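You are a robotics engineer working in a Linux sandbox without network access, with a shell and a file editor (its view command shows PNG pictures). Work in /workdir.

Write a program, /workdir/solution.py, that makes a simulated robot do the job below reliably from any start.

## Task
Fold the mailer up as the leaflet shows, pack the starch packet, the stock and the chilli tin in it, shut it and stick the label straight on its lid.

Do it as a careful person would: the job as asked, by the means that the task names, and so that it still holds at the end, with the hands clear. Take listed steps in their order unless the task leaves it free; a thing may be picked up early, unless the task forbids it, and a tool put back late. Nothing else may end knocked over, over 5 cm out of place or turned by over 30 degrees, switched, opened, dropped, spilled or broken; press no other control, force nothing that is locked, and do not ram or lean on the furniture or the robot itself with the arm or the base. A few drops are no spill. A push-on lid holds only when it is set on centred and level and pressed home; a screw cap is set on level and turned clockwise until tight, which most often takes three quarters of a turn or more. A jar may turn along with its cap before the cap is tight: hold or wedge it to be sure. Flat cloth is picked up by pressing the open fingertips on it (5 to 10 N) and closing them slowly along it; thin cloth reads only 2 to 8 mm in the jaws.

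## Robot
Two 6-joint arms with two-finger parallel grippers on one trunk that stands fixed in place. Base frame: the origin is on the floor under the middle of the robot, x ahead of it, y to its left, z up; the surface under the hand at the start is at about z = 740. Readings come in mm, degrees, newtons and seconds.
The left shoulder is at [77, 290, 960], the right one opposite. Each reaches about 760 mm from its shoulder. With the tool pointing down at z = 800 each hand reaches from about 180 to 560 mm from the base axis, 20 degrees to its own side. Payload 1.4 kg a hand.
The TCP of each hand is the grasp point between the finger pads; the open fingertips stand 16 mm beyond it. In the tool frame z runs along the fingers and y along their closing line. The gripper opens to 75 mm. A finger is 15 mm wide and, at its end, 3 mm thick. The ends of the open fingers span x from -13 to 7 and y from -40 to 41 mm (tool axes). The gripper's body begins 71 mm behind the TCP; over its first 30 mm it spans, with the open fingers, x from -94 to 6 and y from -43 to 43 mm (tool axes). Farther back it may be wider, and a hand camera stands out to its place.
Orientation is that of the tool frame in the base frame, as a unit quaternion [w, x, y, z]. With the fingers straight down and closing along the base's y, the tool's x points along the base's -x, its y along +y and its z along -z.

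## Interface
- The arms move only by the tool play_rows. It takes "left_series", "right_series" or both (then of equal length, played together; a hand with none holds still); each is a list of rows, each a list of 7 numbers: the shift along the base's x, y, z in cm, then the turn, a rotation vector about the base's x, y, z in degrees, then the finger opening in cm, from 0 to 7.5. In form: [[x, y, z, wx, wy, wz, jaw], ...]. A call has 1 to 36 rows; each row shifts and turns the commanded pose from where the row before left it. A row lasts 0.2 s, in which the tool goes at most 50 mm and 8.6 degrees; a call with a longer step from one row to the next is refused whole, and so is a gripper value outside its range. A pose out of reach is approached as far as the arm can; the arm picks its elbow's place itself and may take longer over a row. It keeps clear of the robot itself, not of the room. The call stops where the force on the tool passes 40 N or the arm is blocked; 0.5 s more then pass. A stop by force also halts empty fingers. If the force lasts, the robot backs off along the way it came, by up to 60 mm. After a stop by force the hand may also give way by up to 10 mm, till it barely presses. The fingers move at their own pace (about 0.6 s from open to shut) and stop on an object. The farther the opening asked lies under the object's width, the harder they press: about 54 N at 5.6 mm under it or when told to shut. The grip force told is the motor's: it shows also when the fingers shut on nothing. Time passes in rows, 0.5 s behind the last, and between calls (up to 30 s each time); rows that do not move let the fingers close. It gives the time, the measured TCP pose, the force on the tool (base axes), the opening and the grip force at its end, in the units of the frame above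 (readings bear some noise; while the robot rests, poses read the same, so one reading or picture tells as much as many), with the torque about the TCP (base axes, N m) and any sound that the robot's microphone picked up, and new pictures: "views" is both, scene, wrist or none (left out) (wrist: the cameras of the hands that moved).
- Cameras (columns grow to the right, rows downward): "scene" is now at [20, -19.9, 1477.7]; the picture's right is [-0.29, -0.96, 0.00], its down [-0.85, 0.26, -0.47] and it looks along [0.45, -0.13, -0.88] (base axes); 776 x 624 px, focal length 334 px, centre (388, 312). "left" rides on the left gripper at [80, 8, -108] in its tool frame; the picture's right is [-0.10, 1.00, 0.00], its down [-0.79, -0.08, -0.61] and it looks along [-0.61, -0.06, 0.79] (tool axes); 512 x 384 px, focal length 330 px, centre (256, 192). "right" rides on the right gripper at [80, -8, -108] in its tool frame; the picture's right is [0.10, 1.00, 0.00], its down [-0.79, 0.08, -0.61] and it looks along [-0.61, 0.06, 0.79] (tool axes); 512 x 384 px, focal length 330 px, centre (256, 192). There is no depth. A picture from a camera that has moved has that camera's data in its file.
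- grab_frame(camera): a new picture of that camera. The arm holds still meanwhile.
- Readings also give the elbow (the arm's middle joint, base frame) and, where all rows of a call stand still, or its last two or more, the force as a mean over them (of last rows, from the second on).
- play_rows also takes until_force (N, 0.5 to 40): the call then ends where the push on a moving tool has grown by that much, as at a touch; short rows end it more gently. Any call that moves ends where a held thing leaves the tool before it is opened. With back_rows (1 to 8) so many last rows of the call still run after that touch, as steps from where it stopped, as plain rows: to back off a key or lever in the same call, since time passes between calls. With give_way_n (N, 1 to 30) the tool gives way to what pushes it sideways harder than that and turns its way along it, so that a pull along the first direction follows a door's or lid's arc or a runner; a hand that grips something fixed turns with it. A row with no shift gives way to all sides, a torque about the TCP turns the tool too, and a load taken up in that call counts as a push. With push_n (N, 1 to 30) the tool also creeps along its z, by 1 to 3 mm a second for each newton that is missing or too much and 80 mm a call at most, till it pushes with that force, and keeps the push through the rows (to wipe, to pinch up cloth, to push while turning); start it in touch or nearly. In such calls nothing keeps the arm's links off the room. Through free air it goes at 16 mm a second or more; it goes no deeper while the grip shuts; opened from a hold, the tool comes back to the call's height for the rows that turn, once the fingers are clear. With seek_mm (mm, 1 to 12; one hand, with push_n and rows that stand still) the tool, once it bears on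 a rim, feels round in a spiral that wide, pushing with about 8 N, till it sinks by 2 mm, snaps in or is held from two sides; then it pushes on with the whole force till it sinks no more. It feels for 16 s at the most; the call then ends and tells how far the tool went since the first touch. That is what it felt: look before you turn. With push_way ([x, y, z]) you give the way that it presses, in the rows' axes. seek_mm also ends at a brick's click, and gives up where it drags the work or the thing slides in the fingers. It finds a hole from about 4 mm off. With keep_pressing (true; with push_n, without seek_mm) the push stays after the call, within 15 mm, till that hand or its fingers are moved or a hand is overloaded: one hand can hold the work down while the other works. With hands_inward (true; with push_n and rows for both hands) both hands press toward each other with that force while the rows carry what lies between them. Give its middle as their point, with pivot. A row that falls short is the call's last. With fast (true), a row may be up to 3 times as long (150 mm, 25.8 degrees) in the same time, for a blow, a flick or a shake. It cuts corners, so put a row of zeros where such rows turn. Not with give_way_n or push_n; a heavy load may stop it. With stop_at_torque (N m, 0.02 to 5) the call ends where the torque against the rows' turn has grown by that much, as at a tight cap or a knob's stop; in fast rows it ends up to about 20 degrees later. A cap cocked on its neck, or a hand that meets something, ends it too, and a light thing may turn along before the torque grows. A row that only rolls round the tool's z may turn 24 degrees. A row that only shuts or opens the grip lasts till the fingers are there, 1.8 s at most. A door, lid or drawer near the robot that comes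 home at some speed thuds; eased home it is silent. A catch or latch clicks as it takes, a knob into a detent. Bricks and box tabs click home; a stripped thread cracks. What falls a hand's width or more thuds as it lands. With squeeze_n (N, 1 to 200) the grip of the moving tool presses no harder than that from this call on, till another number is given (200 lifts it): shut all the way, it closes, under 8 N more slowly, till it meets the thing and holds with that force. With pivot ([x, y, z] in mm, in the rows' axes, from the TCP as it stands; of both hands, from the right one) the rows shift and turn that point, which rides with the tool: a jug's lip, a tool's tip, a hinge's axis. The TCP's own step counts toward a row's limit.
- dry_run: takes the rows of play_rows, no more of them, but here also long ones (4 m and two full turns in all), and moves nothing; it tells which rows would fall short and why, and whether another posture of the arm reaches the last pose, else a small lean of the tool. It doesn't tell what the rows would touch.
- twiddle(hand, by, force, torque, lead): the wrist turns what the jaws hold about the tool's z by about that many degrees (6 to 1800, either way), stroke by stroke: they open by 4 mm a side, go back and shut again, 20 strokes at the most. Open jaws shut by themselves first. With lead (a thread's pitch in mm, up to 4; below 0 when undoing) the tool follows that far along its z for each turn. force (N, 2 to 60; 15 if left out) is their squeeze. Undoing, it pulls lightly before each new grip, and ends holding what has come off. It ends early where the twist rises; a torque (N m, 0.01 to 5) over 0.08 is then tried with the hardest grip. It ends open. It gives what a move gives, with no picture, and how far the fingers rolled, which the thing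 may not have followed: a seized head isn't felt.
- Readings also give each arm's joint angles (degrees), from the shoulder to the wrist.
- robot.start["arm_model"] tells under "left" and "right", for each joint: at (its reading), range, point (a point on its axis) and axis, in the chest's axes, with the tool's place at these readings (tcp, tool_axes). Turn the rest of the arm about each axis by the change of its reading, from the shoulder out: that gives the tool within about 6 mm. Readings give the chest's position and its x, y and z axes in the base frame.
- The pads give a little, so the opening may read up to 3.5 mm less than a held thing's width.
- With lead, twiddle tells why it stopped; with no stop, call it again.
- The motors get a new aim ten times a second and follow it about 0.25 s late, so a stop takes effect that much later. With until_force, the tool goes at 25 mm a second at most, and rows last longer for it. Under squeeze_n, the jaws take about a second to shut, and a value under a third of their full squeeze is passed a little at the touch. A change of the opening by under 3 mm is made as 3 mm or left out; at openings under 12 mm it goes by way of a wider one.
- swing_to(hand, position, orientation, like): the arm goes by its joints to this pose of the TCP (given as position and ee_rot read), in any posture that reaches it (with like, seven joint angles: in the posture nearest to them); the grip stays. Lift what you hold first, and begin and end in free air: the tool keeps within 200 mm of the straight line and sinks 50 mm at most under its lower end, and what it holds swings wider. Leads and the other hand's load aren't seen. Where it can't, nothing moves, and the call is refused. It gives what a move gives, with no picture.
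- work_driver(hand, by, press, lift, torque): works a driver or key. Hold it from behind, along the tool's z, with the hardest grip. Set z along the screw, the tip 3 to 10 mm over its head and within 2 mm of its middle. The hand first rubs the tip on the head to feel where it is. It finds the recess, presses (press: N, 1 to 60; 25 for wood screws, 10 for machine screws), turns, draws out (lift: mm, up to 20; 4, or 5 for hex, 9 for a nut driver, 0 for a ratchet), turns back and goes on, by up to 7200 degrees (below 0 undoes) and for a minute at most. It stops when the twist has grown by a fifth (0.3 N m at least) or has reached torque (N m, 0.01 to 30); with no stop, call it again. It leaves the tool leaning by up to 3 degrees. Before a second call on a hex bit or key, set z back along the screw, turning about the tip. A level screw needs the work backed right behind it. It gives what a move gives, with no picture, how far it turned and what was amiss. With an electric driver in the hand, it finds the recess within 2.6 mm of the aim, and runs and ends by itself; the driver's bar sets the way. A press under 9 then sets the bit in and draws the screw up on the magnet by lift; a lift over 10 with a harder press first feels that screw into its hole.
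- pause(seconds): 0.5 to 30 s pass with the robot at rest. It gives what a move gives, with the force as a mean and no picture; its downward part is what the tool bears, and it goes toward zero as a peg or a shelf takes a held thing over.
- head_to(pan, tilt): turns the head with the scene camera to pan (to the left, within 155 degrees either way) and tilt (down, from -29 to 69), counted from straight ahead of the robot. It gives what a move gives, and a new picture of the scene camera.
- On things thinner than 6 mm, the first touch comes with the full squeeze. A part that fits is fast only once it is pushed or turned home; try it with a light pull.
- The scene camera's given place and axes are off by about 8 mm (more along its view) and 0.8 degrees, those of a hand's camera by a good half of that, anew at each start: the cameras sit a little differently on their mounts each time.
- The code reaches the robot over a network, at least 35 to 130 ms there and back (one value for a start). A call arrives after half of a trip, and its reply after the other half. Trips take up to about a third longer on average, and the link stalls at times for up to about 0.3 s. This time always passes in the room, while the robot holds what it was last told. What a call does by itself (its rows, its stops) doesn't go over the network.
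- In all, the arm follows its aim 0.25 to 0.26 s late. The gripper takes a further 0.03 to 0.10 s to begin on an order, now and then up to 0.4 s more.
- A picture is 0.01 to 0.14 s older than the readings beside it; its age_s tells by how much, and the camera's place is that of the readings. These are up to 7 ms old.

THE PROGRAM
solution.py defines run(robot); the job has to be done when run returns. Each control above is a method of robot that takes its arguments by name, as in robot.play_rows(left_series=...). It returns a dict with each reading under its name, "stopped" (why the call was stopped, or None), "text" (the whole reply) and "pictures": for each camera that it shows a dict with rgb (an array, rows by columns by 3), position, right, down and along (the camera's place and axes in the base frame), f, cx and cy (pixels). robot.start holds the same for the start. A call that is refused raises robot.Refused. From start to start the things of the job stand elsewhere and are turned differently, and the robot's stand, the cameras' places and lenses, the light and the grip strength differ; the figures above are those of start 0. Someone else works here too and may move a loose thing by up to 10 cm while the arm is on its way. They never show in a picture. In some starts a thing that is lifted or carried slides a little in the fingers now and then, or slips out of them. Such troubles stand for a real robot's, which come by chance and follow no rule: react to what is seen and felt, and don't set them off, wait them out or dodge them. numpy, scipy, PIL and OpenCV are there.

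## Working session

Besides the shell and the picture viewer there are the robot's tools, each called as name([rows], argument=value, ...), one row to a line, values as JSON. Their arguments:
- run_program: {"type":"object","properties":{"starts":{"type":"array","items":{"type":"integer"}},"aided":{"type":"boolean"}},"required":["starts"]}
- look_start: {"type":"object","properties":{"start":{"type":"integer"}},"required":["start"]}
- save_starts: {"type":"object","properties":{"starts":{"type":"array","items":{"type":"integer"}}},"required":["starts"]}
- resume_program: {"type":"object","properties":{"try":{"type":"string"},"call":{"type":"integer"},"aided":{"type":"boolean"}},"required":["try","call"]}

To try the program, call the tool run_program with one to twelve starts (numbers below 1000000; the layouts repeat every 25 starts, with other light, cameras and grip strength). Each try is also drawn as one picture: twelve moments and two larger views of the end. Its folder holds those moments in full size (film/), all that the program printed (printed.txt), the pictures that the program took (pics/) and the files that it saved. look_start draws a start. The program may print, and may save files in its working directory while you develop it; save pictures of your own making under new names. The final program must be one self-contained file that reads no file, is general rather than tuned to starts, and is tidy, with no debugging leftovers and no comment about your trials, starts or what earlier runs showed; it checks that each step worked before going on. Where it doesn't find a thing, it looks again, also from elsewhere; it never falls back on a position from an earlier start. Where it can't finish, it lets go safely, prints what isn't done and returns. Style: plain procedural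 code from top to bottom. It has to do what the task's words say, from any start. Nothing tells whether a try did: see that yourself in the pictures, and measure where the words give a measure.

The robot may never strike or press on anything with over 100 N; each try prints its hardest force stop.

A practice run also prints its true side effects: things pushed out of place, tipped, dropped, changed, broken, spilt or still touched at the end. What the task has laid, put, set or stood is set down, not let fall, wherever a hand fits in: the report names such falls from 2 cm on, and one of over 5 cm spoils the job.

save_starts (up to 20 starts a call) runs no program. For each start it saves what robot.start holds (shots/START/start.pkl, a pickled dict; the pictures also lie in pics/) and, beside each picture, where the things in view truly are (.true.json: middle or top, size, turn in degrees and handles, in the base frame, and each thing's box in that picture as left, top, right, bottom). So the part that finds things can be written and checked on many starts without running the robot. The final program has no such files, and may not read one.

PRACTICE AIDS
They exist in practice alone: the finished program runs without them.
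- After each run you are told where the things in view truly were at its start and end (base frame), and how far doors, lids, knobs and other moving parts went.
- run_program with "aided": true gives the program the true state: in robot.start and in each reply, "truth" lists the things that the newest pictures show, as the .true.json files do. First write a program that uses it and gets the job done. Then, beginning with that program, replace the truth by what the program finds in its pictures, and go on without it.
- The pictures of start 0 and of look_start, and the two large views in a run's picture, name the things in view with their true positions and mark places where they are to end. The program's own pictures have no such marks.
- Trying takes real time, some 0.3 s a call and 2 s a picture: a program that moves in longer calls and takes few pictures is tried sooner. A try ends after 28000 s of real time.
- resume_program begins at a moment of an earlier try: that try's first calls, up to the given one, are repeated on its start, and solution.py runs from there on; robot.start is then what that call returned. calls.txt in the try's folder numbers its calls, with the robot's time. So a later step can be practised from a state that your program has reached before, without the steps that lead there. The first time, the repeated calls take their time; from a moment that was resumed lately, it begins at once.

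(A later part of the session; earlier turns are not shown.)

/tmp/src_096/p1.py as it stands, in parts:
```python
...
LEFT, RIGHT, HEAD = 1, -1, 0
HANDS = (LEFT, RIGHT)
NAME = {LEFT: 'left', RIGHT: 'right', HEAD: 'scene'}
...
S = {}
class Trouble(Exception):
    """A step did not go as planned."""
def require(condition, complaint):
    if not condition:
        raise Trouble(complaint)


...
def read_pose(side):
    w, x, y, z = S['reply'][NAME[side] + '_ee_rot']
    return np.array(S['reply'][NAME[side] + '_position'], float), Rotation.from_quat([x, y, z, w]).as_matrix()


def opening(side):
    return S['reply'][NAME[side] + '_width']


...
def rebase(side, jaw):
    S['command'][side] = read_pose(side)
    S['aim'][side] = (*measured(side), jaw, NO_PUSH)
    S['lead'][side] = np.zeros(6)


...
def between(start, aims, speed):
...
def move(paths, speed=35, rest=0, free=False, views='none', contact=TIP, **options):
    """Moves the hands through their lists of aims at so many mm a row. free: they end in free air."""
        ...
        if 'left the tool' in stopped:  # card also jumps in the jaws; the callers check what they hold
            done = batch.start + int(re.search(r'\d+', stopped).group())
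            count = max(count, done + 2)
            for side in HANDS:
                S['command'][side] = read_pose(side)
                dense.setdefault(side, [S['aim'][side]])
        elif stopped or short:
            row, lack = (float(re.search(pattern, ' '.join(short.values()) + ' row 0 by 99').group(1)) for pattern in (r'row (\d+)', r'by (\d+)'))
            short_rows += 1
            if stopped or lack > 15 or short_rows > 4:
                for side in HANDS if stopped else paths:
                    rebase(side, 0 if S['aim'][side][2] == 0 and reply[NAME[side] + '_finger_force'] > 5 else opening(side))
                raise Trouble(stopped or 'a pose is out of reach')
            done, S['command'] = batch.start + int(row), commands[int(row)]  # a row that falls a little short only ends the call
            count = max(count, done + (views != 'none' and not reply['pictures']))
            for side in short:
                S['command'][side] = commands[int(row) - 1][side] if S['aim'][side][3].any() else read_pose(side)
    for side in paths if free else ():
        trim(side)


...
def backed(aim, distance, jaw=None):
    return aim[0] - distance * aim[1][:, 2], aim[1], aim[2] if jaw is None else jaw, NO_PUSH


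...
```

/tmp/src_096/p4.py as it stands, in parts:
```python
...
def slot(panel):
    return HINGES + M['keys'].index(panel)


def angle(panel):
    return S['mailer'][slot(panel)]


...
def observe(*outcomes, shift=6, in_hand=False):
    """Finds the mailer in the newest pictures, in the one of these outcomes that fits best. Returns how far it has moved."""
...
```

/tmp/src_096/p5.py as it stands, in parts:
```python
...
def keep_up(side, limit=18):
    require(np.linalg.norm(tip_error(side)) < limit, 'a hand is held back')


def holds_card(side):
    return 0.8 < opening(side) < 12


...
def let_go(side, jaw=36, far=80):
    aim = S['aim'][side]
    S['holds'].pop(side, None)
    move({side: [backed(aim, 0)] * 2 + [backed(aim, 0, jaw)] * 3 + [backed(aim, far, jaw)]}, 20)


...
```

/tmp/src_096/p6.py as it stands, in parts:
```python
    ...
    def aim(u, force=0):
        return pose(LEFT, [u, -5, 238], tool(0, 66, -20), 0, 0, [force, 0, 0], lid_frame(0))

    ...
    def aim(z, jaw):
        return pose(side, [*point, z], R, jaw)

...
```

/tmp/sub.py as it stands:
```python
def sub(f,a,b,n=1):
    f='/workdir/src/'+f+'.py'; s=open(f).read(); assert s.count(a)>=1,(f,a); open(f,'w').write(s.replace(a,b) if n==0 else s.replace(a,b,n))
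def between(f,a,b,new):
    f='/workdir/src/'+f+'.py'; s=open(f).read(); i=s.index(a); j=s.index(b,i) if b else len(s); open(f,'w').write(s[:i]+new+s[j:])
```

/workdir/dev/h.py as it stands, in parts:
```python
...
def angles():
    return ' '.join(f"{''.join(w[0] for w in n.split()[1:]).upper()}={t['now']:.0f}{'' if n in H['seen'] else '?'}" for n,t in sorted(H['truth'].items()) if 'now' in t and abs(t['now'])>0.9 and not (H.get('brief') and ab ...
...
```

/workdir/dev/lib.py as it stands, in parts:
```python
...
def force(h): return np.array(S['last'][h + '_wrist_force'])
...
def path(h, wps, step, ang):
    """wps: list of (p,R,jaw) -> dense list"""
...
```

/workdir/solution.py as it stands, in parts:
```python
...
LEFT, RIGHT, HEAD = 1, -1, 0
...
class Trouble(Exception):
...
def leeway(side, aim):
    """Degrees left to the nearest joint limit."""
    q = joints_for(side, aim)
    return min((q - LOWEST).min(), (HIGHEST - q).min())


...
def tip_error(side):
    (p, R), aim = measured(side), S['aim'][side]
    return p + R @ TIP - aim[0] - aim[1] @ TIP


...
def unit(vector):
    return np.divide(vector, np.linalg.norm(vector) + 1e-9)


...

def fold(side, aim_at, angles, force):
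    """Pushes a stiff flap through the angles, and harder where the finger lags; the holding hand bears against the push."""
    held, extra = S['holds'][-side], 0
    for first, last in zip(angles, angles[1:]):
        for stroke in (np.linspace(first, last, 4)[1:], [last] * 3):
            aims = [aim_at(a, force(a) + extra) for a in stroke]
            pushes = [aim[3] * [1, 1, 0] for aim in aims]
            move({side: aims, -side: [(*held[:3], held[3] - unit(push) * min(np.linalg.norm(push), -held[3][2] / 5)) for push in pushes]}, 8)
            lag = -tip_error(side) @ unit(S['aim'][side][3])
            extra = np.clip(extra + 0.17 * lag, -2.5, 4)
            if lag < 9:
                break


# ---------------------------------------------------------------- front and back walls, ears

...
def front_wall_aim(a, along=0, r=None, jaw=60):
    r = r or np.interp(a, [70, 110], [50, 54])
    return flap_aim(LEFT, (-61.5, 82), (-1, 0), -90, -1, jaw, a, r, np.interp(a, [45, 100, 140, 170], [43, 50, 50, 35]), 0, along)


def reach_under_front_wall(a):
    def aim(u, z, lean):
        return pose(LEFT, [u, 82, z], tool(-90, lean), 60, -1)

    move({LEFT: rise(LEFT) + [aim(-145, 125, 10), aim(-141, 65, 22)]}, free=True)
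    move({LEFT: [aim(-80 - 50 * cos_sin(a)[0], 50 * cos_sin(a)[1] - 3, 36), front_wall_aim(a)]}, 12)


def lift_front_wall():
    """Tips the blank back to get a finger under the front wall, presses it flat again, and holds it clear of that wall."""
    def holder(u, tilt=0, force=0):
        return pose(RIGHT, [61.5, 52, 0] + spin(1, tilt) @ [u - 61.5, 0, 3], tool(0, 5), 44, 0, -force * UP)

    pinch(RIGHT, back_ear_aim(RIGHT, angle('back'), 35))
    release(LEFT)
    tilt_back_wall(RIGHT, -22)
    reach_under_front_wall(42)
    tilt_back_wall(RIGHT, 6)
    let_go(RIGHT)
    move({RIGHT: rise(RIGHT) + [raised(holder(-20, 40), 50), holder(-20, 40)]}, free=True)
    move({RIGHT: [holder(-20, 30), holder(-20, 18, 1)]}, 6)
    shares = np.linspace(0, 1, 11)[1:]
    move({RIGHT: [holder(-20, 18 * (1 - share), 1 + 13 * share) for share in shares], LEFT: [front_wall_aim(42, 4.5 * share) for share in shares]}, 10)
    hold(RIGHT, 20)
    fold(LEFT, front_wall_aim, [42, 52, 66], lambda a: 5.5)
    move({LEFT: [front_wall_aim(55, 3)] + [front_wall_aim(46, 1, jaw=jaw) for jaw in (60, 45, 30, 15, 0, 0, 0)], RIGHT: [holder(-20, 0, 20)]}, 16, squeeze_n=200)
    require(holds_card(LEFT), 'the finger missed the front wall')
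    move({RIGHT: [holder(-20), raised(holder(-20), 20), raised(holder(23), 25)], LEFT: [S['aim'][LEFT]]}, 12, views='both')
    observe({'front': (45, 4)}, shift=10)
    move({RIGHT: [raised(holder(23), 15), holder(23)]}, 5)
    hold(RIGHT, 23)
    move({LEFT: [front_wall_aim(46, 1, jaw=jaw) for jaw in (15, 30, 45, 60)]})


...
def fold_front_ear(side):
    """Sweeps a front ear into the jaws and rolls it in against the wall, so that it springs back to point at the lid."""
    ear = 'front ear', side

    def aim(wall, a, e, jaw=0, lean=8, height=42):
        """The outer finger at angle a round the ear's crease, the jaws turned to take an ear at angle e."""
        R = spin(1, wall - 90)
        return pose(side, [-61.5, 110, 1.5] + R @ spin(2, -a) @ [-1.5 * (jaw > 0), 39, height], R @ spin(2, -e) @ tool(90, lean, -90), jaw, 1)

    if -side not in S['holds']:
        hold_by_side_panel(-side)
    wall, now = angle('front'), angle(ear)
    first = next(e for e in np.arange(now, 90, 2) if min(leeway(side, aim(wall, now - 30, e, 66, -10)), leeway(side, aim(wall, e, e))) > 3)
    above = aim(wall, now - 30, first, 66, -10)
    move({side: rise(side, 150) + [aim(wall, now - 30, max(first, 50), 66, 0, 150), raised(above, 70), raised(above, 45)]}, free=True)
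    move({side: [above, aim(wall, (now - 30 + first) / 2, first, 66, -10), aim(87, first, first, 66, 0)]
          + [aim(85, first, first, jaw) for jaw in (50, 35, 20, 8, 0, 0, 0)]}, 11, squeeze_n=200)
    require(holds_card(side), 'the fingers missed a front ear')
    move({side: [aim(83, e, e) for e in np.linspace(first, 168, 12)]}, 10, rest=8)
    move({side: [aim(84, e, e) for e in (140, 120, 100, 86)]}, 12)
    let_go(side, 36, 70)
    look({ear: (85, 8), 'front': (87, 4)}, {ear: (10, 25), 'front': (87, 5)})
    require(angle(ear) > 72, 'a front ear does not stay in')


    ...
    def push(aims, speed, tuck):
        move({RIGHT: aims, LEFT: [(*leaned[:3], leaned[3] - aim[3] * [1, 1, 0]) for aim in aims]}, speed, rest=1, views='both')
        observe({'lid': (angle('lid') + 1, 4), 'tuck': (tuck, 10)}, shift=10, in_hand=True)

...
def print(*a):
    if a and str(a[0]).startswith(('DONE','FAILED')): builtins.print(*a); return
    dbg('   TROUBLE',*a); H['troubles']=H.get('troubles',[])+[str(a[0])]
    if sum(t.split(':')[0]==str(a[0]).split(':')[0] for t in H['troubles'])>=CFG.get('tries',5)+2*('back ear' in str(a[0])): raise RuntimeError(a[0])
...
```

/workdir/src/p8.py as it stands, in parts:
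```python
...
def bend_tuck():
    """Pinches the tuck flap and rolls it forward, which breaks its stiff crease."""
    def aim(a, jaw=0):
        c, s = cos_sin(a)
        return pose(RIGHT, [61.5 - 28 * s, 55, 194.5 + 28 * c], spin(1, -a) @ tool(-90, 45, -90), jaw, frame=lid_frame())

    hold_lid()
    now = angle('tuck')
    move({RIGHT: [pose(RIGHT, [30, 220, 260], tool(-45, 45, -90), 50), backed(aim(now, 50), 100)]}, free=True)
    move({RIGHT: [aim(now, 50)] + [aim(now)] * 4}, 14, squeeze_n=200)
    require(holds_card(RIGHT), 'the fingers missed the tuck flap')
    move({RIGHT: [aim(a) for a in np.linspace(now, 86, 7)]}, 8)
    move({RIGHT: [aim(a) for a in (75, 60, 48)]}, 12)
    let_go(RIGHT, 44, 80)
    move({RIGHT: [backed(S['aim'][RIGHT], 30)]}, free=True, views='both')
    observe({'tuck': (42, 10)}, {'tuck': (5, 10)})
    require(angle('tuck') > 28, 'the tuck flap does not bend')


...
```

View /workdir/pics/m.png

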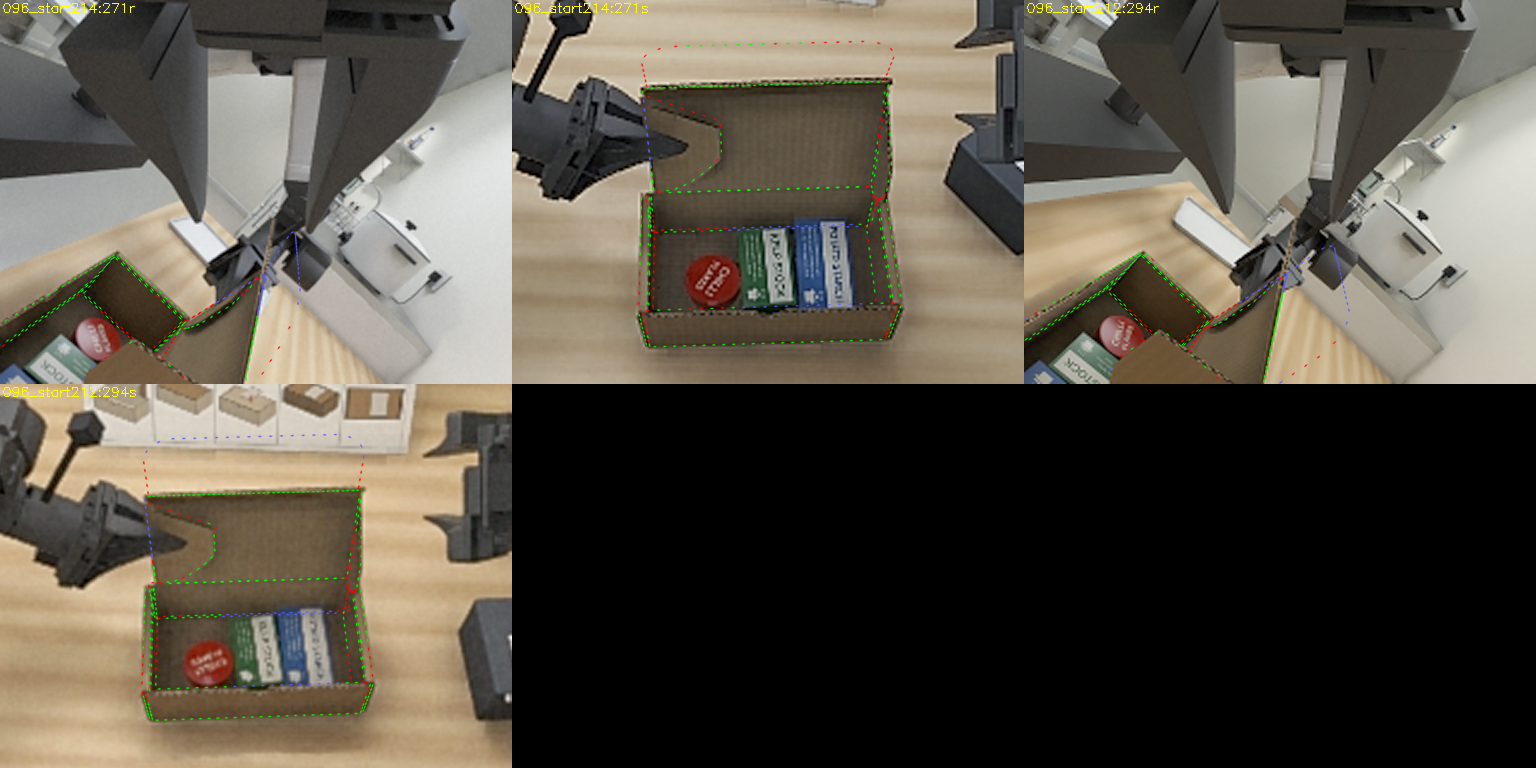

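```bash
cd /workdir; python3 - <<'E'
import sys; sys.path.insert(0,'/tmp')
from sub import *
sub('p8',"""    move({RIGHT: [aim(a) for a in np.linspace(now, 86, 7)]}, 8)
    move({RIGHT: [aim(a) for a in (75, 60, 48)]}, 12)
    let_go(RIGHT, 44, 80)
    move({RIGHT: [backed(S['aim'][RIGHT], 30)]}, free=True, views='both')
    observe({'tuck': (42, 10)}, {'tuck': (5, 10)})
    require(angle('tuck') > 28, 'the tuck flap does not bend')
""","""    move({RIGHT: [aim(a) for a in np.linspace(now, 86, 7)]}, 8)
    keep_up(RIGHT)
    move({RIGHT: [aim(a) for a in (75, 60, 48)]}, 12)
    require(holds_card(RIGHT), 'the tuck flap has slipped from the fingers')
    S['mailer'][slot('tuck')] = 42
    let_go(RIGHT, 44, 110)
""")
between('p1',"            short_rows += 1\n","    for side in paths if free else ():","""            done, S['command'], short_rows = batch.start + int(row), commands[int(row)], short_rows + 1
            if stopped or lack > 15 or short_rows > 4:
                for side in HANDS if stopped else short:
                    rebase(side, 0 if S['aim'][side][2] == 0 and reply[NAME[side] + '_finger_force'] > 5 else opening(side))
                raise Trouble(stopped or 'a pose is out of reach')
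            count = max(count, done + (views != 'none' and not reply['pictures']))  # a row that falls a little short only ends the call
            for side in short:
                S['command'][side] = commands[int(row) - 1][side] if S['aim'][side][3].any() else read_pose(side)
""")
E
sed -n '/^def move/,/^def tool/p' src/p1.py | tail -22; cat src/p6.py
```

```text
        short = {side: text for side in HANDS for key, text in reply.items() if key.startswith(NAME[side] + ' hand out of reach')}
        if 'left the tool' in stopped:  # card also jumps in the jaws; the callers check what they hold
            done = batch.start + int(re.search(r'\d+', stopped).group())
            count = max(count, done + 2)
            for side in HANDS:
                S['command'][side] = read_pose(side)
                dense.setdefault(side, [S['aim'][side]])
        elif stopped or short:
            row, lack = (float(re.search(pattern, ' '.join(short.values()) + ' row 0 by 99').group(1)) for pattern in (r'row (\d+)', r'by (\d+)'))
            done, S['command'], short_rows = batch.start + int(row), commands[int(row)], short_rows + 1
            if stopped or lack > 15 or short_rows > 4:
                for side in HANDS if stopped else short:
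                    rebase(side, 0 if S['aim'][side][2] == 0 and reply[NAME[side] + '_finger_force'] > 5 else opening(side))
                raise Trouble(stopped or 'a pose is out of reach')
            count = max(count, done + (views != 'none' and not reply['pictures']))  # a row that falls a little short only ends the call
            for side in short:
                S['command'][side] = commands[int(row) - 1][side] if S['aim'][side][3].any() else read_pose(side)
    for side in paths if free else ():
        trim(side)


def tool(yaw=0, lean=0, toward=0):


# ---------------------------------------------------------------- side walls

def side_panels(side):
    return [(name, side) for name in ('outer', 'top', 'inner')]


def hold_back_wall():
    """The right hand stands the back wall upright by its ear; the left one hands it over."""
    if RIGHT in S['holds'] and angle('back') > 70:
        return
    if RIGHT not in S['holds']:
        hold_by_side_panel(RIGHT)
    move({LEFT: rise(LEFT, 170)})
    pinch(LEFT, back_ear_aim(LEFT, angle('back'), 15), 65)
    release(RIGHT)
    tilt_back_wall(LEFT, 54 - angle('back'))
    pinch(RIGHT, back_ear_aim(RIGHT, 54, 6), 65)
    carry(HANDS, roomy_place(420, 0, np.arange(-6, 7, 3), rear=215))
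    let_go(LEFT)
    move({LEFT: rise(LEFT, 170) + [park(LEFT)]})
    tilt_back_wall(RIGHT, 43)
    hold(RIGHT, 15)
    look({'back': (90, 4), 'lid': (-1, 2)})
    require(holds_card(RIGHT) and angle('back') > 70, 'the back wall does not come upright')


def lid_frame(lean=None):
    """The mailer's frame, turned about the lid's crease by as much as the lid leans forward from upright."""
    (origin, axes), (c, s) = mailer_frame(), cos_sin(angle('back'))
    R = axes @ spin(1, 90 - angle('back') - angle('lid') if lean is None else -lean)
    return origin + axes @ [61.5 + 73 * c, 0, 1.5 + 73 * s] - R @ [61.5, 0, 74.5], R


def ease_lid():
    """Pushes the lid back a little, so that the inner walls pass its wings."""
    def aim(u, force=0):
        return pose(LEFT, [u, -5, 238], tool(0, 66, -20), 0, 0, [force, 0, 0], lid_frame(0))

    move({LEFT: [pose(LEFT, [-20, 150, 238], tool(0, 45), 0), aim(20)]}, free=True)
    move({LEFT: [aim(55), aim(80, 2), aim(128, 2), aim(128, 2), aim(70)]}, 10)
    move({LEFT: [aim(20), pose(LEFT, [-20, 150, 238], tool(0, 45), 0)]})
    look({'lid': (-11, 6), 'back': (90, 2)}, shift=8)


def hold_wall(side, point, R, thickness):
    """Pinches an upright wall from above."""
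    def aim(z, jaw):
        return pose(side, [*point, z], R, jaw)

    move({side: rise(side, 170) + [aim(170, 44), aim(110, 44)]}, free=True)
    move({side: [aim(42, 44)] + [aim(42, 0)] * 4}, 15, squeeze_n=200)
    require(0.4 * thickness < opening(side) < thickness + 7, 'the fingers missed a wall')
    hold(side, 12)


def hold_side_wall(side):
    hold_wall(side, [-10, 109.5], tool(0, 22), 9)


def fork(side, v, z, lean, jaw, push=NO_PUSH):
    """Open jaws leaning in from the side, the inner fingertip at (v, z)."""
    return pose(side, [20, v, z], spin(0, -lean) @ tool(0, 36), jaw, -1, push)


def side_wall_aim(side, tilt, outer, inner, lean, jaw, force, r=52, gap=2):
    """The fork behind the inner wall; inner is that wall's angle to the base, and the box is tilted on its far edge."""
    point = np.array([0, 226, 1.5]) + spin(0, outer) @ [0, 73, 0] + spin(0, min(inner, outer + 85)) @ [0, 7, 0] + spin(0, inner) @ [0, r, -gap]
    _, v, z = spin(0, tilt) @ point
    return fork(side, v - 113, z, lean, jaw, force * spin(0, inner + tilt)[:, 2])


def lift_side_panel(side):
    """The holding hand tilts the box, and the other gets under the side panel and bends it up."""
    held = S['holds'][-side]

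    def tilted(tilt):
        return swung(held, [0, -side * 113, 0], [side * tilt * 1.05, 0, 0], 15 - tilt / 4)

    move({-side: [tilted(tilt) for tilt in (0, 10, 20, 30)]}, 8)
    move({side: rise(side, 170) + [fork(side, 290, 210, 40, 64), fork(side, 285, 150, 60, 64)]}, free=True)
    stages = np.array([(30, 0, 0, 60, 64, 0, 40, 30), (30, 8, 14, 60, 64, 0.5, 36, 2), (15, 30, 46, 58, 64, 1, 33, 2), (0, 55, 73, 55, 64, 1, 30, 2)])
    move({side: [side_wall_aim(side, *stages[0])]}, 15)
    stages = np.concatenate([np.linspace(a, b, 7)[1:] for a, b in zip(stages, stages[1:])])
    move({side: [side_wall_aim(side, *stage) for stage in stages], -side: [tilted(stage[0]) for stage in stages]}, 20, rest=1)


def crease_left_side():
    """Bends the left side up beforehand, since the back wall's ear is too pliant to tilt the box by."""
    if LEFT not in S['holds']:
        hold_by_side_panel(LEFT)
    release(RIGHT)
    hold_wall(RIGHT, [-65, 70], tool(-90, 4), 2)
    release(LEFT)
    lift_side_panel(LEFT)
    move({LEFT: [side_wall_aim(LEFT, 0, *stage) for stage in ((72, 92, 55, 64, 1.5, 24), (83, 105, 55, 64, 3.5, 22))]}, 8, rest=1)
    move({LEFT: [side_wall_aim(LEFT, 0, *stage) for stage in ((62, 76, 55, 50, 0, 28), (44, 55, 55, 36, 0, 36, 14))] + [fork(LEFT, 270, 115, 50, 36), fork(LEFT, 265, 180, 30, 50)]}, 14)
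    look({('outer', LEFT): (42, 8), ('top', LEFT): (5, 4), ('inner', LEFT): (5, 5), ('outer', RIGHT): (14, 5)}, {('outer', LEFT): (5, 10)}, shift=10)
    require(angle(('outer', LEFT)) > 28, 'the left side does not stay up')


def roll_side_wall(side):
    """Rolls the side panel up, over and down inside; one that has sprung back part of the way is taken from above."""
    def aims(*stages):
        return [side_wall_aim(side, 0, *stage) for stage in stages]

    outer, bend = angle(('outer', side)), angle(('top', side)) + angle(('inner', side))
    if outer > 35 and bend > 70:
        move({side: rise(side, 170) + [fork(side, 150, 170, 36, 72), fork(side, 150, 110, 36, 72)]}, free=True)
        move({side: [fork(side, 140, 96, 36, 72), fork(side, 90, 96, 36, 72), fork(side, 62, 96, 36, 72, [0, -2, 0]), fork(side, 60, 72, 15, 64, [0, -2, -2])]}, 6)
    else:
        if outer < 28:
            lift_side_panel(side)
        else:
            move({side: rise(side, 170) + [fork(side, 275, 180, 30, 40), fork(side, 275, 115, 52, 40)]}, free=True)
            move({side: aims((outer, outer + bend, 55, 40, 0, 36, 18), (outer, outer + bend, 55, 46, 0, 34), (58, max(outer + bend, 74), 55, 64, 0.5, 30))}, 12)
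        move({side: aims((72, 92, 55, 64, 1.5, 24), (88, 112, 55, 64, 4, 20))}, 8)
        keep_up(side)
        move({side: aims((90, 135, 50, 64, 6, 18), (90, 160, 36, 62, 6, 18), (90, 180, 14, 60, 5.5, 24))}, 6)
        keep_up(side)
        move({side: aims((90, 200, 0, 56, 4, 40))}, 4)
    move({side: aims((90, 220, 0, 52, 3, 52), (90, 232, 0, 50, 2, 62))}, 4)
    keep_up(side)


def latch_side_wall(side):
    """The palm flattens the wall's top, the jaws bring the tabs over their slots, and as they ease the palm presses them home."""
    def aim(jaw, down, z=13):
        return pose(side, [26, 110 - max(0, jaw - 17) * 0.45, z], tool(0, 40), jaw, 0, [down / 12, -1.5 * (jaw > 17), -down])

    S['clicks'] = 0
    for gap in (9, 9.1, 8.6, 9.2, 8.3, 9):
        try:
            move({side: [aim(50, 0, 22), aim(50, 0)]}, 5)
            move({side: [aim(50, 25)] * 3 + [aim(jaw, 24) for jaw in (44, 38, 34, 34)]}, 12, contact=PALM)
            move({side: [aim(28, 0, 20)] + [aim(0, 0, 20)] * 5 + [aim(0, 23)]}, 15, contact=PALM, squeeze_n=200)
            for squeeze in (10, 6, 3):
                if not S['clicks']:
                    move({side: [aim(0, 24)] * 3}, contact=PALM, squeeze_n=squeeze)
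            if not S['clicks']:
                move({side: [aim(0, 0, 20)] + [aim(14, 0, 20)] * 3 + [aim(gap, 0, 20)] * 4 + [aim(gap, 25)] * 4}, 12, contact=PALM, squeeze_n=200)
            move({side: [aim(15, 24)] * 4 + [aim(16, 0, 16)]}, 20, contact=PALM)
        except Trouble:
            hold_on()
        if S['clicks']:
            S['locked'].add(side)
            break
    let_go(side, 40, 70)


def fold_side_wall(side):
    outer, top, inner = side_panels(side)
    if side not in S['locked']:
        if side == LEFT:
            if angle(outer) < 28:
                crease_left_side()
            hold_back_wall()
            if angle('lid') > -5:
                ease_lid()
        elif LEFT not in S['holds']:
            hold_side_wall(LEFT)
            carry([LEFT], roomy_place(410, 65, [0], rear=90, left=125))  # leaves the right forearm room beside the table
            hold(LEFT, 12)
            look()
        roll_side_wall(side)
        latch_side_wall(side)
        move({side: rise(side, 170)})
    look({outer: (90, 3), top: (90, 3), inner: (90, 3), ('front ear', side): (90, 1), ('outer', -side): (10, 8) if side == LEFT else (90, 2)},
         {outer: (55, 20), top: (45, 20), inner: (65, 20)})
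    if angle(outer) < 80:
        S['locked'].discard(side)
    require(side in S['locked'], 'a side wall does not lock')
    if LEFT in S['holds']:
        carry([LEFT], roomy_place(368, -25, [0], rear=80, left=225, right=185))
    release(-side)
    look({'back': (88, 10), 'front': (89, 4)})
    require(angle('back') > 80, 'the back wall falls back')
```

```bash
cd /workdir; cat src/p2.py src/p3.py; cat src/build.py
```

```text
# ---------------------------------------------------------------- the mailer's panels

# name, parent, outline of the left half on the flat blank (u toward the lid, v to the left); the first point lies on the crease
MIDDLE = [('base', None, [(-61.5, 113), (61.5, 113)]),
          ('front', 'base', [(-61.5, 110), (-134, 110)]),
          ('back', 'base', [(61.5, 110), (134.5, 110)]),
          ('lid', 'back', [(134.5, 102), (254.5, 102)]),
          ('tuck', 'lid', [(254.5, 98), (300, 98), (314, 91), (320.5, 75)])]
SIDES = [('front ear', 'front', [(-63.5, 110), (-63.5, 167.5), (-115, 167.5), (-126, 152), (-130, 134), (-130, 110)]),
         ('back ear', 'back', [(63.5, 110), (63.5, 167.5), (115, 167.5), (126, 152), (130, 134), (130, 110)]),
         ('outer', 'base', [(-61.5, 113), (-61.5, 186), (61.5, 186), (61.5, 113)]),
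         ('top', 'outer', [(-58, 186), (-58, 193), (58, 193), (58, 186)]),
         ('inner', 'top', [(-58, 193), (-55.5, 262.5), (55.5, 262.5), (58, 193)]),
         ('wing', 'lid', [(136, 102), (139.5, 120), (150, 136), (167, 153), (186, 166.5), (224, 166.5), (246, 102)])]


def build_model():
    keys, parents, pivots, axes, outlines = [], [], [], [], []
    for name, parent, half in MIDDLE:
        keys.append(name)
        parents.append(parent)
        pivots.append([half[0][0], 0, 0])
        axes.append([0, -np.sign(half[0][0]), 0])
        outlines.append(np.array(half + [(u, -v) for u, v in half[::-1]]))
    for side in HANDS:
        for name, parent, outline in SIDES:
            keys.append((name, side))
            parents.append(parent if parent in keys else (parent, side))
            pivots.append([0, side * outline[0][1], 0])
            axes.append([side, 0, 0])
            outlines.append(np.array(outline) * [1, side])
    parents = [-1] + [keys.index(parent) for parent in parents[1:]]
    chart = np.full((700, 700), -1, np.int16)
    carries = np.eye(len(keys), dtype=bool)
    for k, outline in enumerate(outlines):
        cv2.fillPoly(chart, [np.round(outline[:, ::-1] + 350).astype(np.int32)], k)
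        carries[k] |= carries[max(parents[k], 0)]
    edges = []
    for k, outline in enumerate(outlines):
        for a, b in zip(outline, np.roll(outline, -1, 0)):
            length = np.linalg.norm(b - a)
            along, count = (b - a) / length, int(length / 9)
            out = np.array([along[1], -along[0]]) * np.sign((a - outline.mean(0)) @ [along[1], -along[0]])
            for share in (np.arange(count) + 0.5) / max(count, 1):
                point = a + share * (b - a)
                beyond = chart[tuple(np.round(point + 1.4 * out + 350).astype(int))]
                edges.append([*point, 0, *along, 0, *out, 0, k, beyond < 0 or (beyond != parents[k] and parents[beyond] != k)])
    edges = np.array(edges, float)
    return dict(keys=keys, parents=parents, pivots=np.array(pivots, float), axes=np.array(axes, float), chart=chart, carries=carries, outlines=outlines,
                points=edges[:, :3], along=edges[:, 3:6], out=edges[:, 6:9], panel=edges[:, 9].astype(int), cut=edges[:, 10] > 0)


M = build_model()


def panel_frames(origin, axes, angles):
    turns, shifts = [axes], [origin + 1.5 * axes[:, 2]]
    for parent, pivot, R in zip(M['parents'][1:], M['pivots'][1:], turn(M['axes'][1:] * angles[1:, None])):
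        turns.append(turns[parent] @ R)
        shifts.append(shifts[parent] + turns[parent] @ pivot - turns[-1] @ pivot)
    return np.array(turns), np.array(shifts)


# ---------------------------------------------------------------- pictures

def tones(rgb):
    """Logarithm of the red, and of red over blue."""
    logs = cv2.log(rgb.astype(np.float32) + 8)
    return logs[..., 0], logs[..., 0] - logs[..., 2]


def foreign_mask(rgb, warm):
    """Where the picture shows neither card nor wood."""
    red, warmth = tones(rgb)
    needed = warm - np.interp(red, [4.0, 4.8], [0.07, 0.2])
    return cv2.morphologyEx((cv2.blur(warmth, (3, 3)) < needed).astype(np.uint8), cv2.MORPH_OPEN, np.ones((3, 3), np.uint8))


def edge_maps(rgb):
    """Strength (0 to 1) of steps and grooves in eight directions, in a mix of colours that hides the wood's grain."""
    red, warmth = tones(rgb)
    plain = cv2.GaussianBlur(red + 0.6 * warmth, (0, 0), 0.9)
    gx, gy = (cv2.Sobel(plain, -1, 1 - i, i, scale=1 / 8) for i in (0, 1))
    gxx, gxy, gyy = (cv2.Sobel(plain, -1, 2 - i, i, scale=1 / 4) for i in (0, 1, 2))
    maps = []
    y, x = np.mgrid[-3:4, -3:4]
    for c, s in zip(*map(np.ndarray.tolist, cos_sin(np.arange(8) * 22.5))):
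        line = np.maximum(0, 1 - np.abs(c * x + s * y)) * (np.hypot(x, y) < 3.7)
        line = (line / line.sum()).astype(np.float32)
        step, groove = (cv2.filter2D(g, -1, line) for g in (c * gx + s * gy, c * c * gxx + 2 * c * s * gxy + s * s * gyy))
        maps.append(step * step + 2 * np.maximum(groove, 0) ** 2)
    strongest = np.max(maps, 0)
    return maps / (cv2.dilate(strongest, np.ones((5, 5), np.uint8)) + 2 * cv2.blur(np.minimum(strongest, 4e-4), (15, 15)) + 1e-4)


def project(view, points):
    local = (points - view['position']) @ view['axes']
    return view['centre'] + view['f'] * local[..., :2] / np.maximum(local[..., 2:], 1)


def true_camera(view, errors):
    position, axes = view['told']
    if view['camera'] == HEAD:
        return position + errors[6:9], turn(errors[9:12]) @ axes
    (p0, R0), (p1, R1) = forward(view['camera'], view['joints'])[:2], true_pose(view['camera'], view['joints'], errors)
    return p1 + R1 @ (R0.T @ (position - p0) + errors[6:9]), R1 @ turn(errors[9:12]) @ R0.T @ axes


def plain_view(camera):
    picture = S['reply']['pictures'][NAME[camera]]
    view = dict(camera=camera, rgb=picture['rgb'], f=picture['f'], centre=np.array([picture['cx'], picture['cy']]) - 0.5,
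                told=(np.array(picture['position'], float), np.array([picture['right'], picture['down'], picture['along']], float).T),
                joints=camera and inverse(camera, *read_pose(camera)))
    view['position'], view['axes'] = true_camera(view, S['errors'][camera])
    view['pivot'] = view['position'] if camera == HEAD else measured(camera)[0]
    return view


def edge_view(view):
    """The view, halved or cut to the table's middle, with its edge maps."""
    if view['camera'] == HEAD:
        corner = np.clip(project(view, np.array([450.0, 0, TABLE])) - [190, 160], 0, None).astype(int)
        view = dict(view, rgb=view['rgb'][corner[1]:corner[1] + 300, corner[0]:corner[0] + 380], centre=view['centre'] - corner)
    else:
        view = dict(view, rgb=cv2.resize(view['rgb'], None, fx=0.5, fy=0.5, interpolation=cv2.INTER_AREA), f=view['f'] / 2, centre=view['centre'] / 2 - 0.25)
    foreign = cv2.dilate(foreign_mask(view['rgb'], S['warm'][view['camera']]), np.ones((5, 5), np.uint8)) > 0
    foreign[[0, -1]] = foreign[:, [0, -1]] = True
    sharp = edge_maps(view['rgb']) * ~foreign
    broad = np.array([cv2.GaussianBlur(cv2.dilate(m, np.ones((3, 3), np.uint8)), (0, 0), 1.5) for m in sharp])
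    return dict(view, sharp=sharp, fine=(sharp - 0.25) * ~foreign, broad=(broad - 0.25) * ~foreign)


def fresh_views():
    return [plain_view(camera) for camera, name in NAME.items() if name in S['reply']['pictures']]


def lookup(maps, bins, pixels):
    cells = np.clip(pixels + 0.5, 0, np.array(maps.shape[:0:-1], pixels.dtype) - 1).astype(np.int32)
    return maps[bins, cells[..., 1], cells[..., 0]]


# ---------------------------------------------------------------- fitting the panels to pictures
# A fit's vector x holds the mailer's place and turn (6), each panel's crease angle, and a nudge (6) for each view.

HINGES, VIEWS = 6, 6 + len(M['keys'])


def mailer_axes(x):
    return spin(2, x[5]) @ spin(1, x[4]) @ spin(0, x[3])


def nudged(view, twist):
    R, pivot = turn(twist[3:]), view['pivot'] + twist[:3]
    return dict(view, position=pivot + R @ (view['position'] - view['pivot']), axes=R @ view['axes'], pivot=pivot)


def seen_edges(view, frames):
    """Points on the panels' edges that no other panel hides, with their pixels and directions."""
    turns, shifts = frames
    k = M['panel']

    def placed(flat):
        return np.einsum('nij,nj->ni', turns[k], flat)

    eyes = np.einsum('kji,kj->ki', turns, view['position'] - shifts)
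    inset = np.einsum('kji,nkj->nki', turns, (placed(M['points'] - 3 * M['out']) + shifts[k])[:, None] - shifts, optimize=True)
    behind = inset[..., 2] * np.sign(eyes[:, 2]) < -0.5
    share = eyes[:, 2] / np.where(behind, eyes[:, 2] - inset[..., 2], 1)
    cells = np.clip(eyes[:, :2] + share[..., None] * (inset - eyes)[..., :2] + 350.5, 0, 699).astype(int)
    hidden = (behind & (M['chart'][cells[..., 0], cells[..., 1]] == np.arange(len(turns)))).any(1)
    rim = M['cut'] & (((eyes[k] - M['points']) * M['out']).sum(1) > 0)
    points = placed(M['points'] + np.outer(np.where(rim, 0, 1.5 * np.sign(eyes[k, 2])), UP)) + shifts[k]
    pixels = project(view, points)
    along = project(view, points + placed(M['along'])) - pixels
    length = np.linalg.norm(along, axis=1) + 1e-6
    normals = along[:, ::-1] * [1, -1] / length[:, None]
    edges = dict(points=points, pixels=pixels, normals=normals, panel=k, weight=np.minimum(length * 9, 8) / 4,
                 bins=np.round(np.arctan2(normals[:, 1], normals[:, 0]) * 8 / np.pi).astype(int) % 8)
    inside = ((pixels > -25) & (pixels < np.add(view['rgb'].shape[1::-1], 25))).all(1)
    keep = ~hidden & inside & ((points - view['position']) @ view['axes'][:, 2] > 40)
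    return {key: value[keep] for key, value in edges.items()}


def model_edges(views, x, slopes=False):
    """The visible edge points in each view; slopes: with the change of their pixels per unit of each entry of x."""
    frames = turns, shifts = panel_frames(x[:3], mailer_axes(x), x[HINGES:VIEWS])
    hinge_axes, hinge_points = np.einsum('kij,kj->ki', turns, M['axes']), np.einsum('kij,kj->ki', turns, M['pivots']) + shifts
    found = []
    for i, view in enumerate(views):
        own = slice(VIEWS + 6 * i, VIEWS + 6 * i + 6)
        view = nudged(view, x[own])
        edges = seen_edges(view, frames)
        found.append(edges)
        if slopes:
            points = edges['points'][:, None]
            motion = np.zeros((len(points), len(x), 3))
            motion[:, :3] = np.eye(3)
            motion[:, 3:6] = np.radians(np.cross([turns[0][:, 0], spin(2, x[5])[:, 1], UP], points - x[:3]))
            motion[:, HINGES:VIEWS] = np.radians(np.cross(hinge_axes, points - hinge_points)) * M['carries'][edges['panel'], :, None]
            motion[:, own] = -np.concatenate([motion[:, :3], np.radians(np.cross(np.eye(3), points - view['pivot']))], 1)
            local, motion = (points - view['position']) @ view['axes'], motion @ view['axes']
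            edges['slopes'] = view['f'] * (motion[..., :2] - motion[..., 2:] * local[..., :2] / local[..., 2:]) / local[..., 2:]
    return found


def agreement(views, x, kind='fine'):
    """How much of the pictures' edge the model explains; edges of the model that coincide count once."""
    total = 0
    for view, edges in zip(views, model_edges(views, x)):
        pixels, normals = edges['pixels'].astype(np.float32), edges['normals'].astype(np.float32)
        across, along = ((pixels @ ways.T).T - (pixels * ways).sum(1)[:, None] for ways in (normals, normals[:, ::-1] * np.float32([1, -1])))
        overlap = np.maximum(0, 1 - (across / 2.5) ** 2) * np.maximum(0, 1 - np.abs(along) / 6) * (normals @ normals.T) ** 2
        total += lookup(view[kind], edges['bins'], pixels) @ (edges['weight'] / np.maximum(1, overlap @ edges['weight'] / 1.5))
    return total


def supported_share(views, x):
    """The share of the model's unhidden edge that the pictures bear out."""
    values = np.concatenate([lookup(view['fine'], edges['bins'], edges['pixels']) for view, edges in zip(views, model_edges(views, x))])
    return (values > 0.05).sum() / ((values != 0).sum() + 10)


def refine(views, x, mean, spread, widths=(4, 3, 2, 1.5, 1.2, 1, 1)):
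    """Draws the model's edges onto the nearest edges in the pictures. Returns x and its inverse covariance."""
    offsets = np.arange(-8, 8.1, 0.5)
    for width in widths:
        normal, pull = np.diag(spread ** -2.0), (mean - x) / spread ** 2
        for view, edges in zip(views, model_edges(views, x, True)):
            if not len(edges['bins']):
                continue
            spots = (edges['pixels'][:, None] + offsets[:, None] * edges['normals'][:, None]).astype(np.float32)
            height, breadth = view['rgb'].shape[:2]
            rows = np.clip(spots[..., 1], 0, height - 1) + height * edges['bins'][:, None].astype(np.float32)
            profile = cv2.remap(view['sharp'].reshape(-1, breadth), spots[..., 0], rows, cv2.INTER_LINEAR) ** 2
            peak = (profile * np.exp(-offsets ** 2 / (2 * width ** 2))).argmax(1)
            profile *= np.abs(offsets - offsets[peak, None]) <= 1.5
            miss = profile @ offsets / (profile.sum(1) + 1e-9)
            weight = edges['weight'] * profile.max(1) * np.exp(-miss ** 2 / (2 * (1.3 * width) ** 2)) / max(width, 1.2) ** 2
            slopes = np.einsum('npi,ni->np', edges['slopes'], edges['normals'])
            normal += slopes.T * weight @ slopes
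            pull += slopes.T @ (weight * miss)
        x = x + np.linalg.solve(normal, pull)
    return x, normal


def search(views, x, spread, count, keep):
    """The best of many random steps from x."""
    steps = (S['random'].standard_normal((count, len(x))) * spread).astype(np.float32)
    steps[0] = 0
    scores = np.zeros(count)
    for view, edges in zip(views, model_edges(views, x, True)):
        few = slice(None, None, 1 + len(edges['bins']) // 130)
        pixels = edges['pixels'][few].astype(np.float32) + np.tensordot(steps, edges['slopes'][few].astype(np.float32), (1, 1))
        scores += lookup(view['broad'], edges['bins'][few], pixels) @ edges['weight'][few] * few.step
    return x + steps[np.argsort(-scores)[:keep]]


def best_fit(views, guesses, mean, spread):
    fits = [refine(views, search(views, guess, spread * 0.3, 500, 1)[0], mean, spread) for guess in guesses]
    return max(fits, key=lambda fit: agreement(views, fit[0]) - 0.5 * (((fit[0] - mean) / spread) ** 2).sum())


def sweep_table(views, x, reach, turns, keep):
    """The best places for the mailer within reach (x, y) of where x has it, at each of these turns."""
    shifts = np.mgrid[-reach[0]:reach[0]:6, -reach[1]:reach[1]:6, :1].reshape(3, -1).T.astype(np.float32)
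    best = []
    for by in turns:
        guess = x + by * np.eye(len(x))[5]
        scores = np.zeros(len(shifts))
        for view, edges in zip(views, model_edges(views, guess)):
            few = slice(None, None, 1 + len(edges['bins']) // 110)
            scores += lookup(view['broad'], edges['bins'][few], project(view, edges['points'][few] + shifts[:, None])) @ edges['weight'][few] * few.step
        guess[:3] += shifts[scores.argmax()]
        best.append((scores.max(), guess))
    return [guess for _, guess in sorted(best, key=lambda entry: -entry[0])[:keep]]


# ---------------------------------------------------------------- calibration on the flat blank

HEAD_SPREAD = [8, 8, 10, 0.45, 0.45, 0.45]
ARM_SPREAD = [0.35, 0.15, 0.15, 2, 1.5, 2, 4, 4, 4, 0.3, 0.3, 0.3, 0.8, 0.8, 0.5]
ERROR_SPREAD = np.array([[0] * 6 + HEAD_SPREAD + [0] * 3, ARM_SPREAD, ARM_SPREAD])
OPEN_TIPS = np.array([[6, -39.5, 16], [6, 39.5, 16]])


def all_errors(values):
    """The errors of head and arms: sag, and so many spreads of each kind, which leave the TCP true with the hand before its shoulder."""
    errors = np.reshape(values, (3, 15)) * ERROR_SPREAD
    for side in HANDS:
        home = np.array([400, side * 300, 885])
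        errors[side, 12:] += home - forward(side, inverse(side, home, DOWN) + errors[side, :6])[0] + [1.5, side * 1.5, -5.3]
        errors[side, 1:3] += [-0.97, 0.51]
    return errors


def tip_pixels(view, errors):
    p, R = true_pose(view['camera'], view['joints'], errors)
    position, axes = true_camera(view, errors)
    return project(dict(view, position=position, axes=axes), p + OPEN_TIPS @ R.T)


def fingertips(view):
    """Pixels of the open fingertips: the top ends of the two dark shapes near where they are expected."""
    tips = []
    for column, row in np.round(tip_pixels(view, np.zeros(15))).astype(int):
        patch = cv2.resize(view['rgb'][row - 35:row + 45, column - 35:column + 35].max(2), None, fx=4, fy=4, interpolation=cv2.INTER_CUBIC)
        light, dark = np.median(patch[:60]), np.percentile(patch[-60:], 10)
        count, labels, stats, _ = cv2.connectedComponentsWithStats((patch < (light + dark) / 2).astype(np.uint8))
        if count < 2 or light < 1.8 * dark:
            return None
        rows, columns = np.nonzero(labels == 1 + stats[1:, cv2.CC_STAT_AREA].argmax())
        tips.append([column - 35 + (columns[rows < rows.min() + 12].mean() + 0.5) / 4, row - 35 + rows.min() / 4])
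    return np.array(tips)


def sight_blank(view, spread):
    """Where a camera is, reckoned from the flat blank that it sees, or None."""
    edges = edge_view(view)
    mean, spread = np.append(S['mailer'], np.zeros(6)), np.append(np.full(VIEWS, 1e-3), spread)
    x, normal = best_fit([edges], search([edges], mean, spread, 10000, 8), mean, spread)
    if supported_share([edges], x) < 0.5 - 0.04 * S['tries']:
        return None
    seen, (origin, axes) = nudged(view, x[VIEWS:]), mailer_frame()
    noise = np.linalg.inv(normal[VIEWS:, VIEWS:]) / 2 + np.diag([0.7, 0.7, 0.7, 0.04, 0.04, 0.04]) * (view['camera'] != HEAD)
    return dict(view=view, axes=axes.T @ seen['axes'], pivot=axes.T @ (seen['pivot'] - origin), arm=seen['axes'].T @ (seen['pivot'] - seen['position']),
                weights=np.linalg.cholesky(np.linalg.inv(noise)).T)


def solve_errors(sights, tips):
    """Finds the joints' and mounts' errors, and the blank's place, that explain all sights and the fingertips' pixels."""
    def misses(values):
        errors, origin, axes = all_errors(values[3:]), np.array([*values[:2], TABLE]), spin(2, values[2])
        rows = [values[3:] / 3]
        for sight in sights:
            position, R = true_camera(sight['view'], errors[sight['view']['camera']])
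            twist = np.append(origin + axes @ sight['pivot'] - position - R @ sight['arm'], turn_of(axes @ sight['axes'] @ R.T))
            rows.append(sight['weights'] @ twist / 4)
        for seen in tips.values():
            if seen:
                view = seen[0][0]
                rows.append((tip_pixels(view, errors[view['camera']]) - np.median([pixels for _, pixels in seen], 0)).ravel() / 5)
        return np.arcsinh(np.concatenate(rows))

    values = least_squares(misses, np.append(S['mailer'][[0, 1, 5]], np.zeros(45)), max_nfev=8).x
    S['mailer'][[0, 1, 5]], S['errors'] = values[:3], all_errors(values[3:])
import sys,glob
s=''.join(open(f).read() for f in sorted(glob.glob('/workdir/src/p[0-9]*.py')))
args=['pre='+repr(open('/tmp/pre.py').read()) if a=='pre' else a for a in sys.argv[1:]]
if args!=['final']: s+=open('/workdir/src/dev.py').read()+'CFG=dict('+','.join(args)+')\n'
open('/workdir/solution.py','w').write(s); compile(s,'solution.py','exec'); print(len(s.splitlines()),'lines')
```

```bash
cd /workdir; grep -n "fold(" src/*.py; python3 - <<'E'
import sys; sys.path.insert(0,'/tmp')
from sub import *
between('p5',"def fold(side, aim_at","# ---------------------------------------------------------------- front and back walls","")
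sub('p5',"def reach_under_front_wall(a):",'''def push_front_wall(angles, force):
    """The left hand pushes the wall through the angles, and harder where it lags; the right one bears against the push."""
    held, extra = S['holds'][RIGHT], 0
    for first, last in zip(angles, angles[1:]):
        for stroke in (np.linspace(first, last, 4)[1:], [last] * 3):
            aims = [front_wall_aim(a, force(a) + extra) for a in stroke]
            pushes = [aim[3] * [1, 1, 0] for aim in aims]
            move({LEFT: aims, RIGHT: [(*held[:3], held[3] - unit(push) * min(np.linalg.norm(push), -held[3][2] / 5)) for push in pushes]}, 8)
            lag = -tip_error(LEFT) @ unit(S['aim'][LEFT][3])
            extra = np.clip(extra + 0.17 * lag, -2.5, 4)
            if lag < 9:
                break


def reach_under_front_wall(a):''')
sub('p5',"fold(LEFT, front_wall_aim, ","push_front_wall(",0)
sub('p5',"first = next(e for e in np.arange(now, 90, 2) if min(leeway(side, aim(wall, now - 30, e, 66, -10)), leeway(side, aim(wall, e, e))) > 3)",
"first = next((e for e in np.arange(now, 90, 2) if min(leeway(side, aim(wall, now - 30, e, 66, -10)), leeway(side, aim(wall, e, e))) > 3), 90)")
E
python3 src/build.py final; python3 -m pyflakes solution.py 2>&1 | head; grep -n "push_front_wall" solution.py; sed -n '/^def flap_aim/,/^def drag(/p' solution.py; python3 - <<'E'
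import ast,re
s=open('/workdir/solution.py').read(); t=ast.parse(s)
for n in t.body:
    names=[n.name] if isinstance(n,(ast.FunctionDef,ast.ClassDef)) else [x.id for tt in getattr(n,'targets',[]) for x in ast.walk(tt) if isinstance(x,ast.Name)]
    for k in names:
        if len(re.findall(r'\b'+k+r'\b',s))<2: print('unused',k)
print(max(map(len,s.splitlines())), sum(len(l)>150 for l in s.splitlines()))
E
```

```text
src/p5.py:100:def fold(side, aim_at, angles, force):
src/p5.py:235:    fold(LEFT, front_wall_aim, [42, 52, 66], lambda a: 5.5)
src/p5.py:259:    fold(LEFT, front_wall_aim, [46, 65, 85, 105, 125, 140], lambda a: np.interp(a, [46, 65, 140], [3, 6, 8]))
src/p5.py:262:    fold(LEFT, front_wall_aim, [140, 150, 160, 170], lambda a: 8 + (a - 140) * 0.37)
1776 lines
python3.13: No module named pyflakes
925:def push_front_wall(angles, force):
963:    push_front_wall([42, 52, 66], lambda a: 5.5)
987:    push_front_wall([46, 65, 85, 105, 125, 140], lambda a: np.interp(a, [46, 65, 140], [3, 6, 8]))
990:    push_front_wall([140, 150, 160, 170], lambda a: 8 + (a - 140) * 0.37)
def flap_aim(side, hinge, out, yaw, finger, jaw, a, r, lean, inward=0, along=0):
    """A finger behind a flap at angle a, r from its level crease, pushing toward the crease and along the arc."""
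    c, s = cos_sin(a)
    radial, tangent = c * np.array([*out, 0]) + s * UP, c * UP - s * np.array([*out, 0])
    R = tool(yaw, lean, np.degrees(np.arctan2(-out[1], -out[0])))
    return pose(side, np.array([*hinge, 1.5]) + r * radial, R, jaw, finger, along * tangent - inward * radial)


# ---------------------------------------------------------------- front and back walls, ears

def drag(places, point, force):
185 22
```

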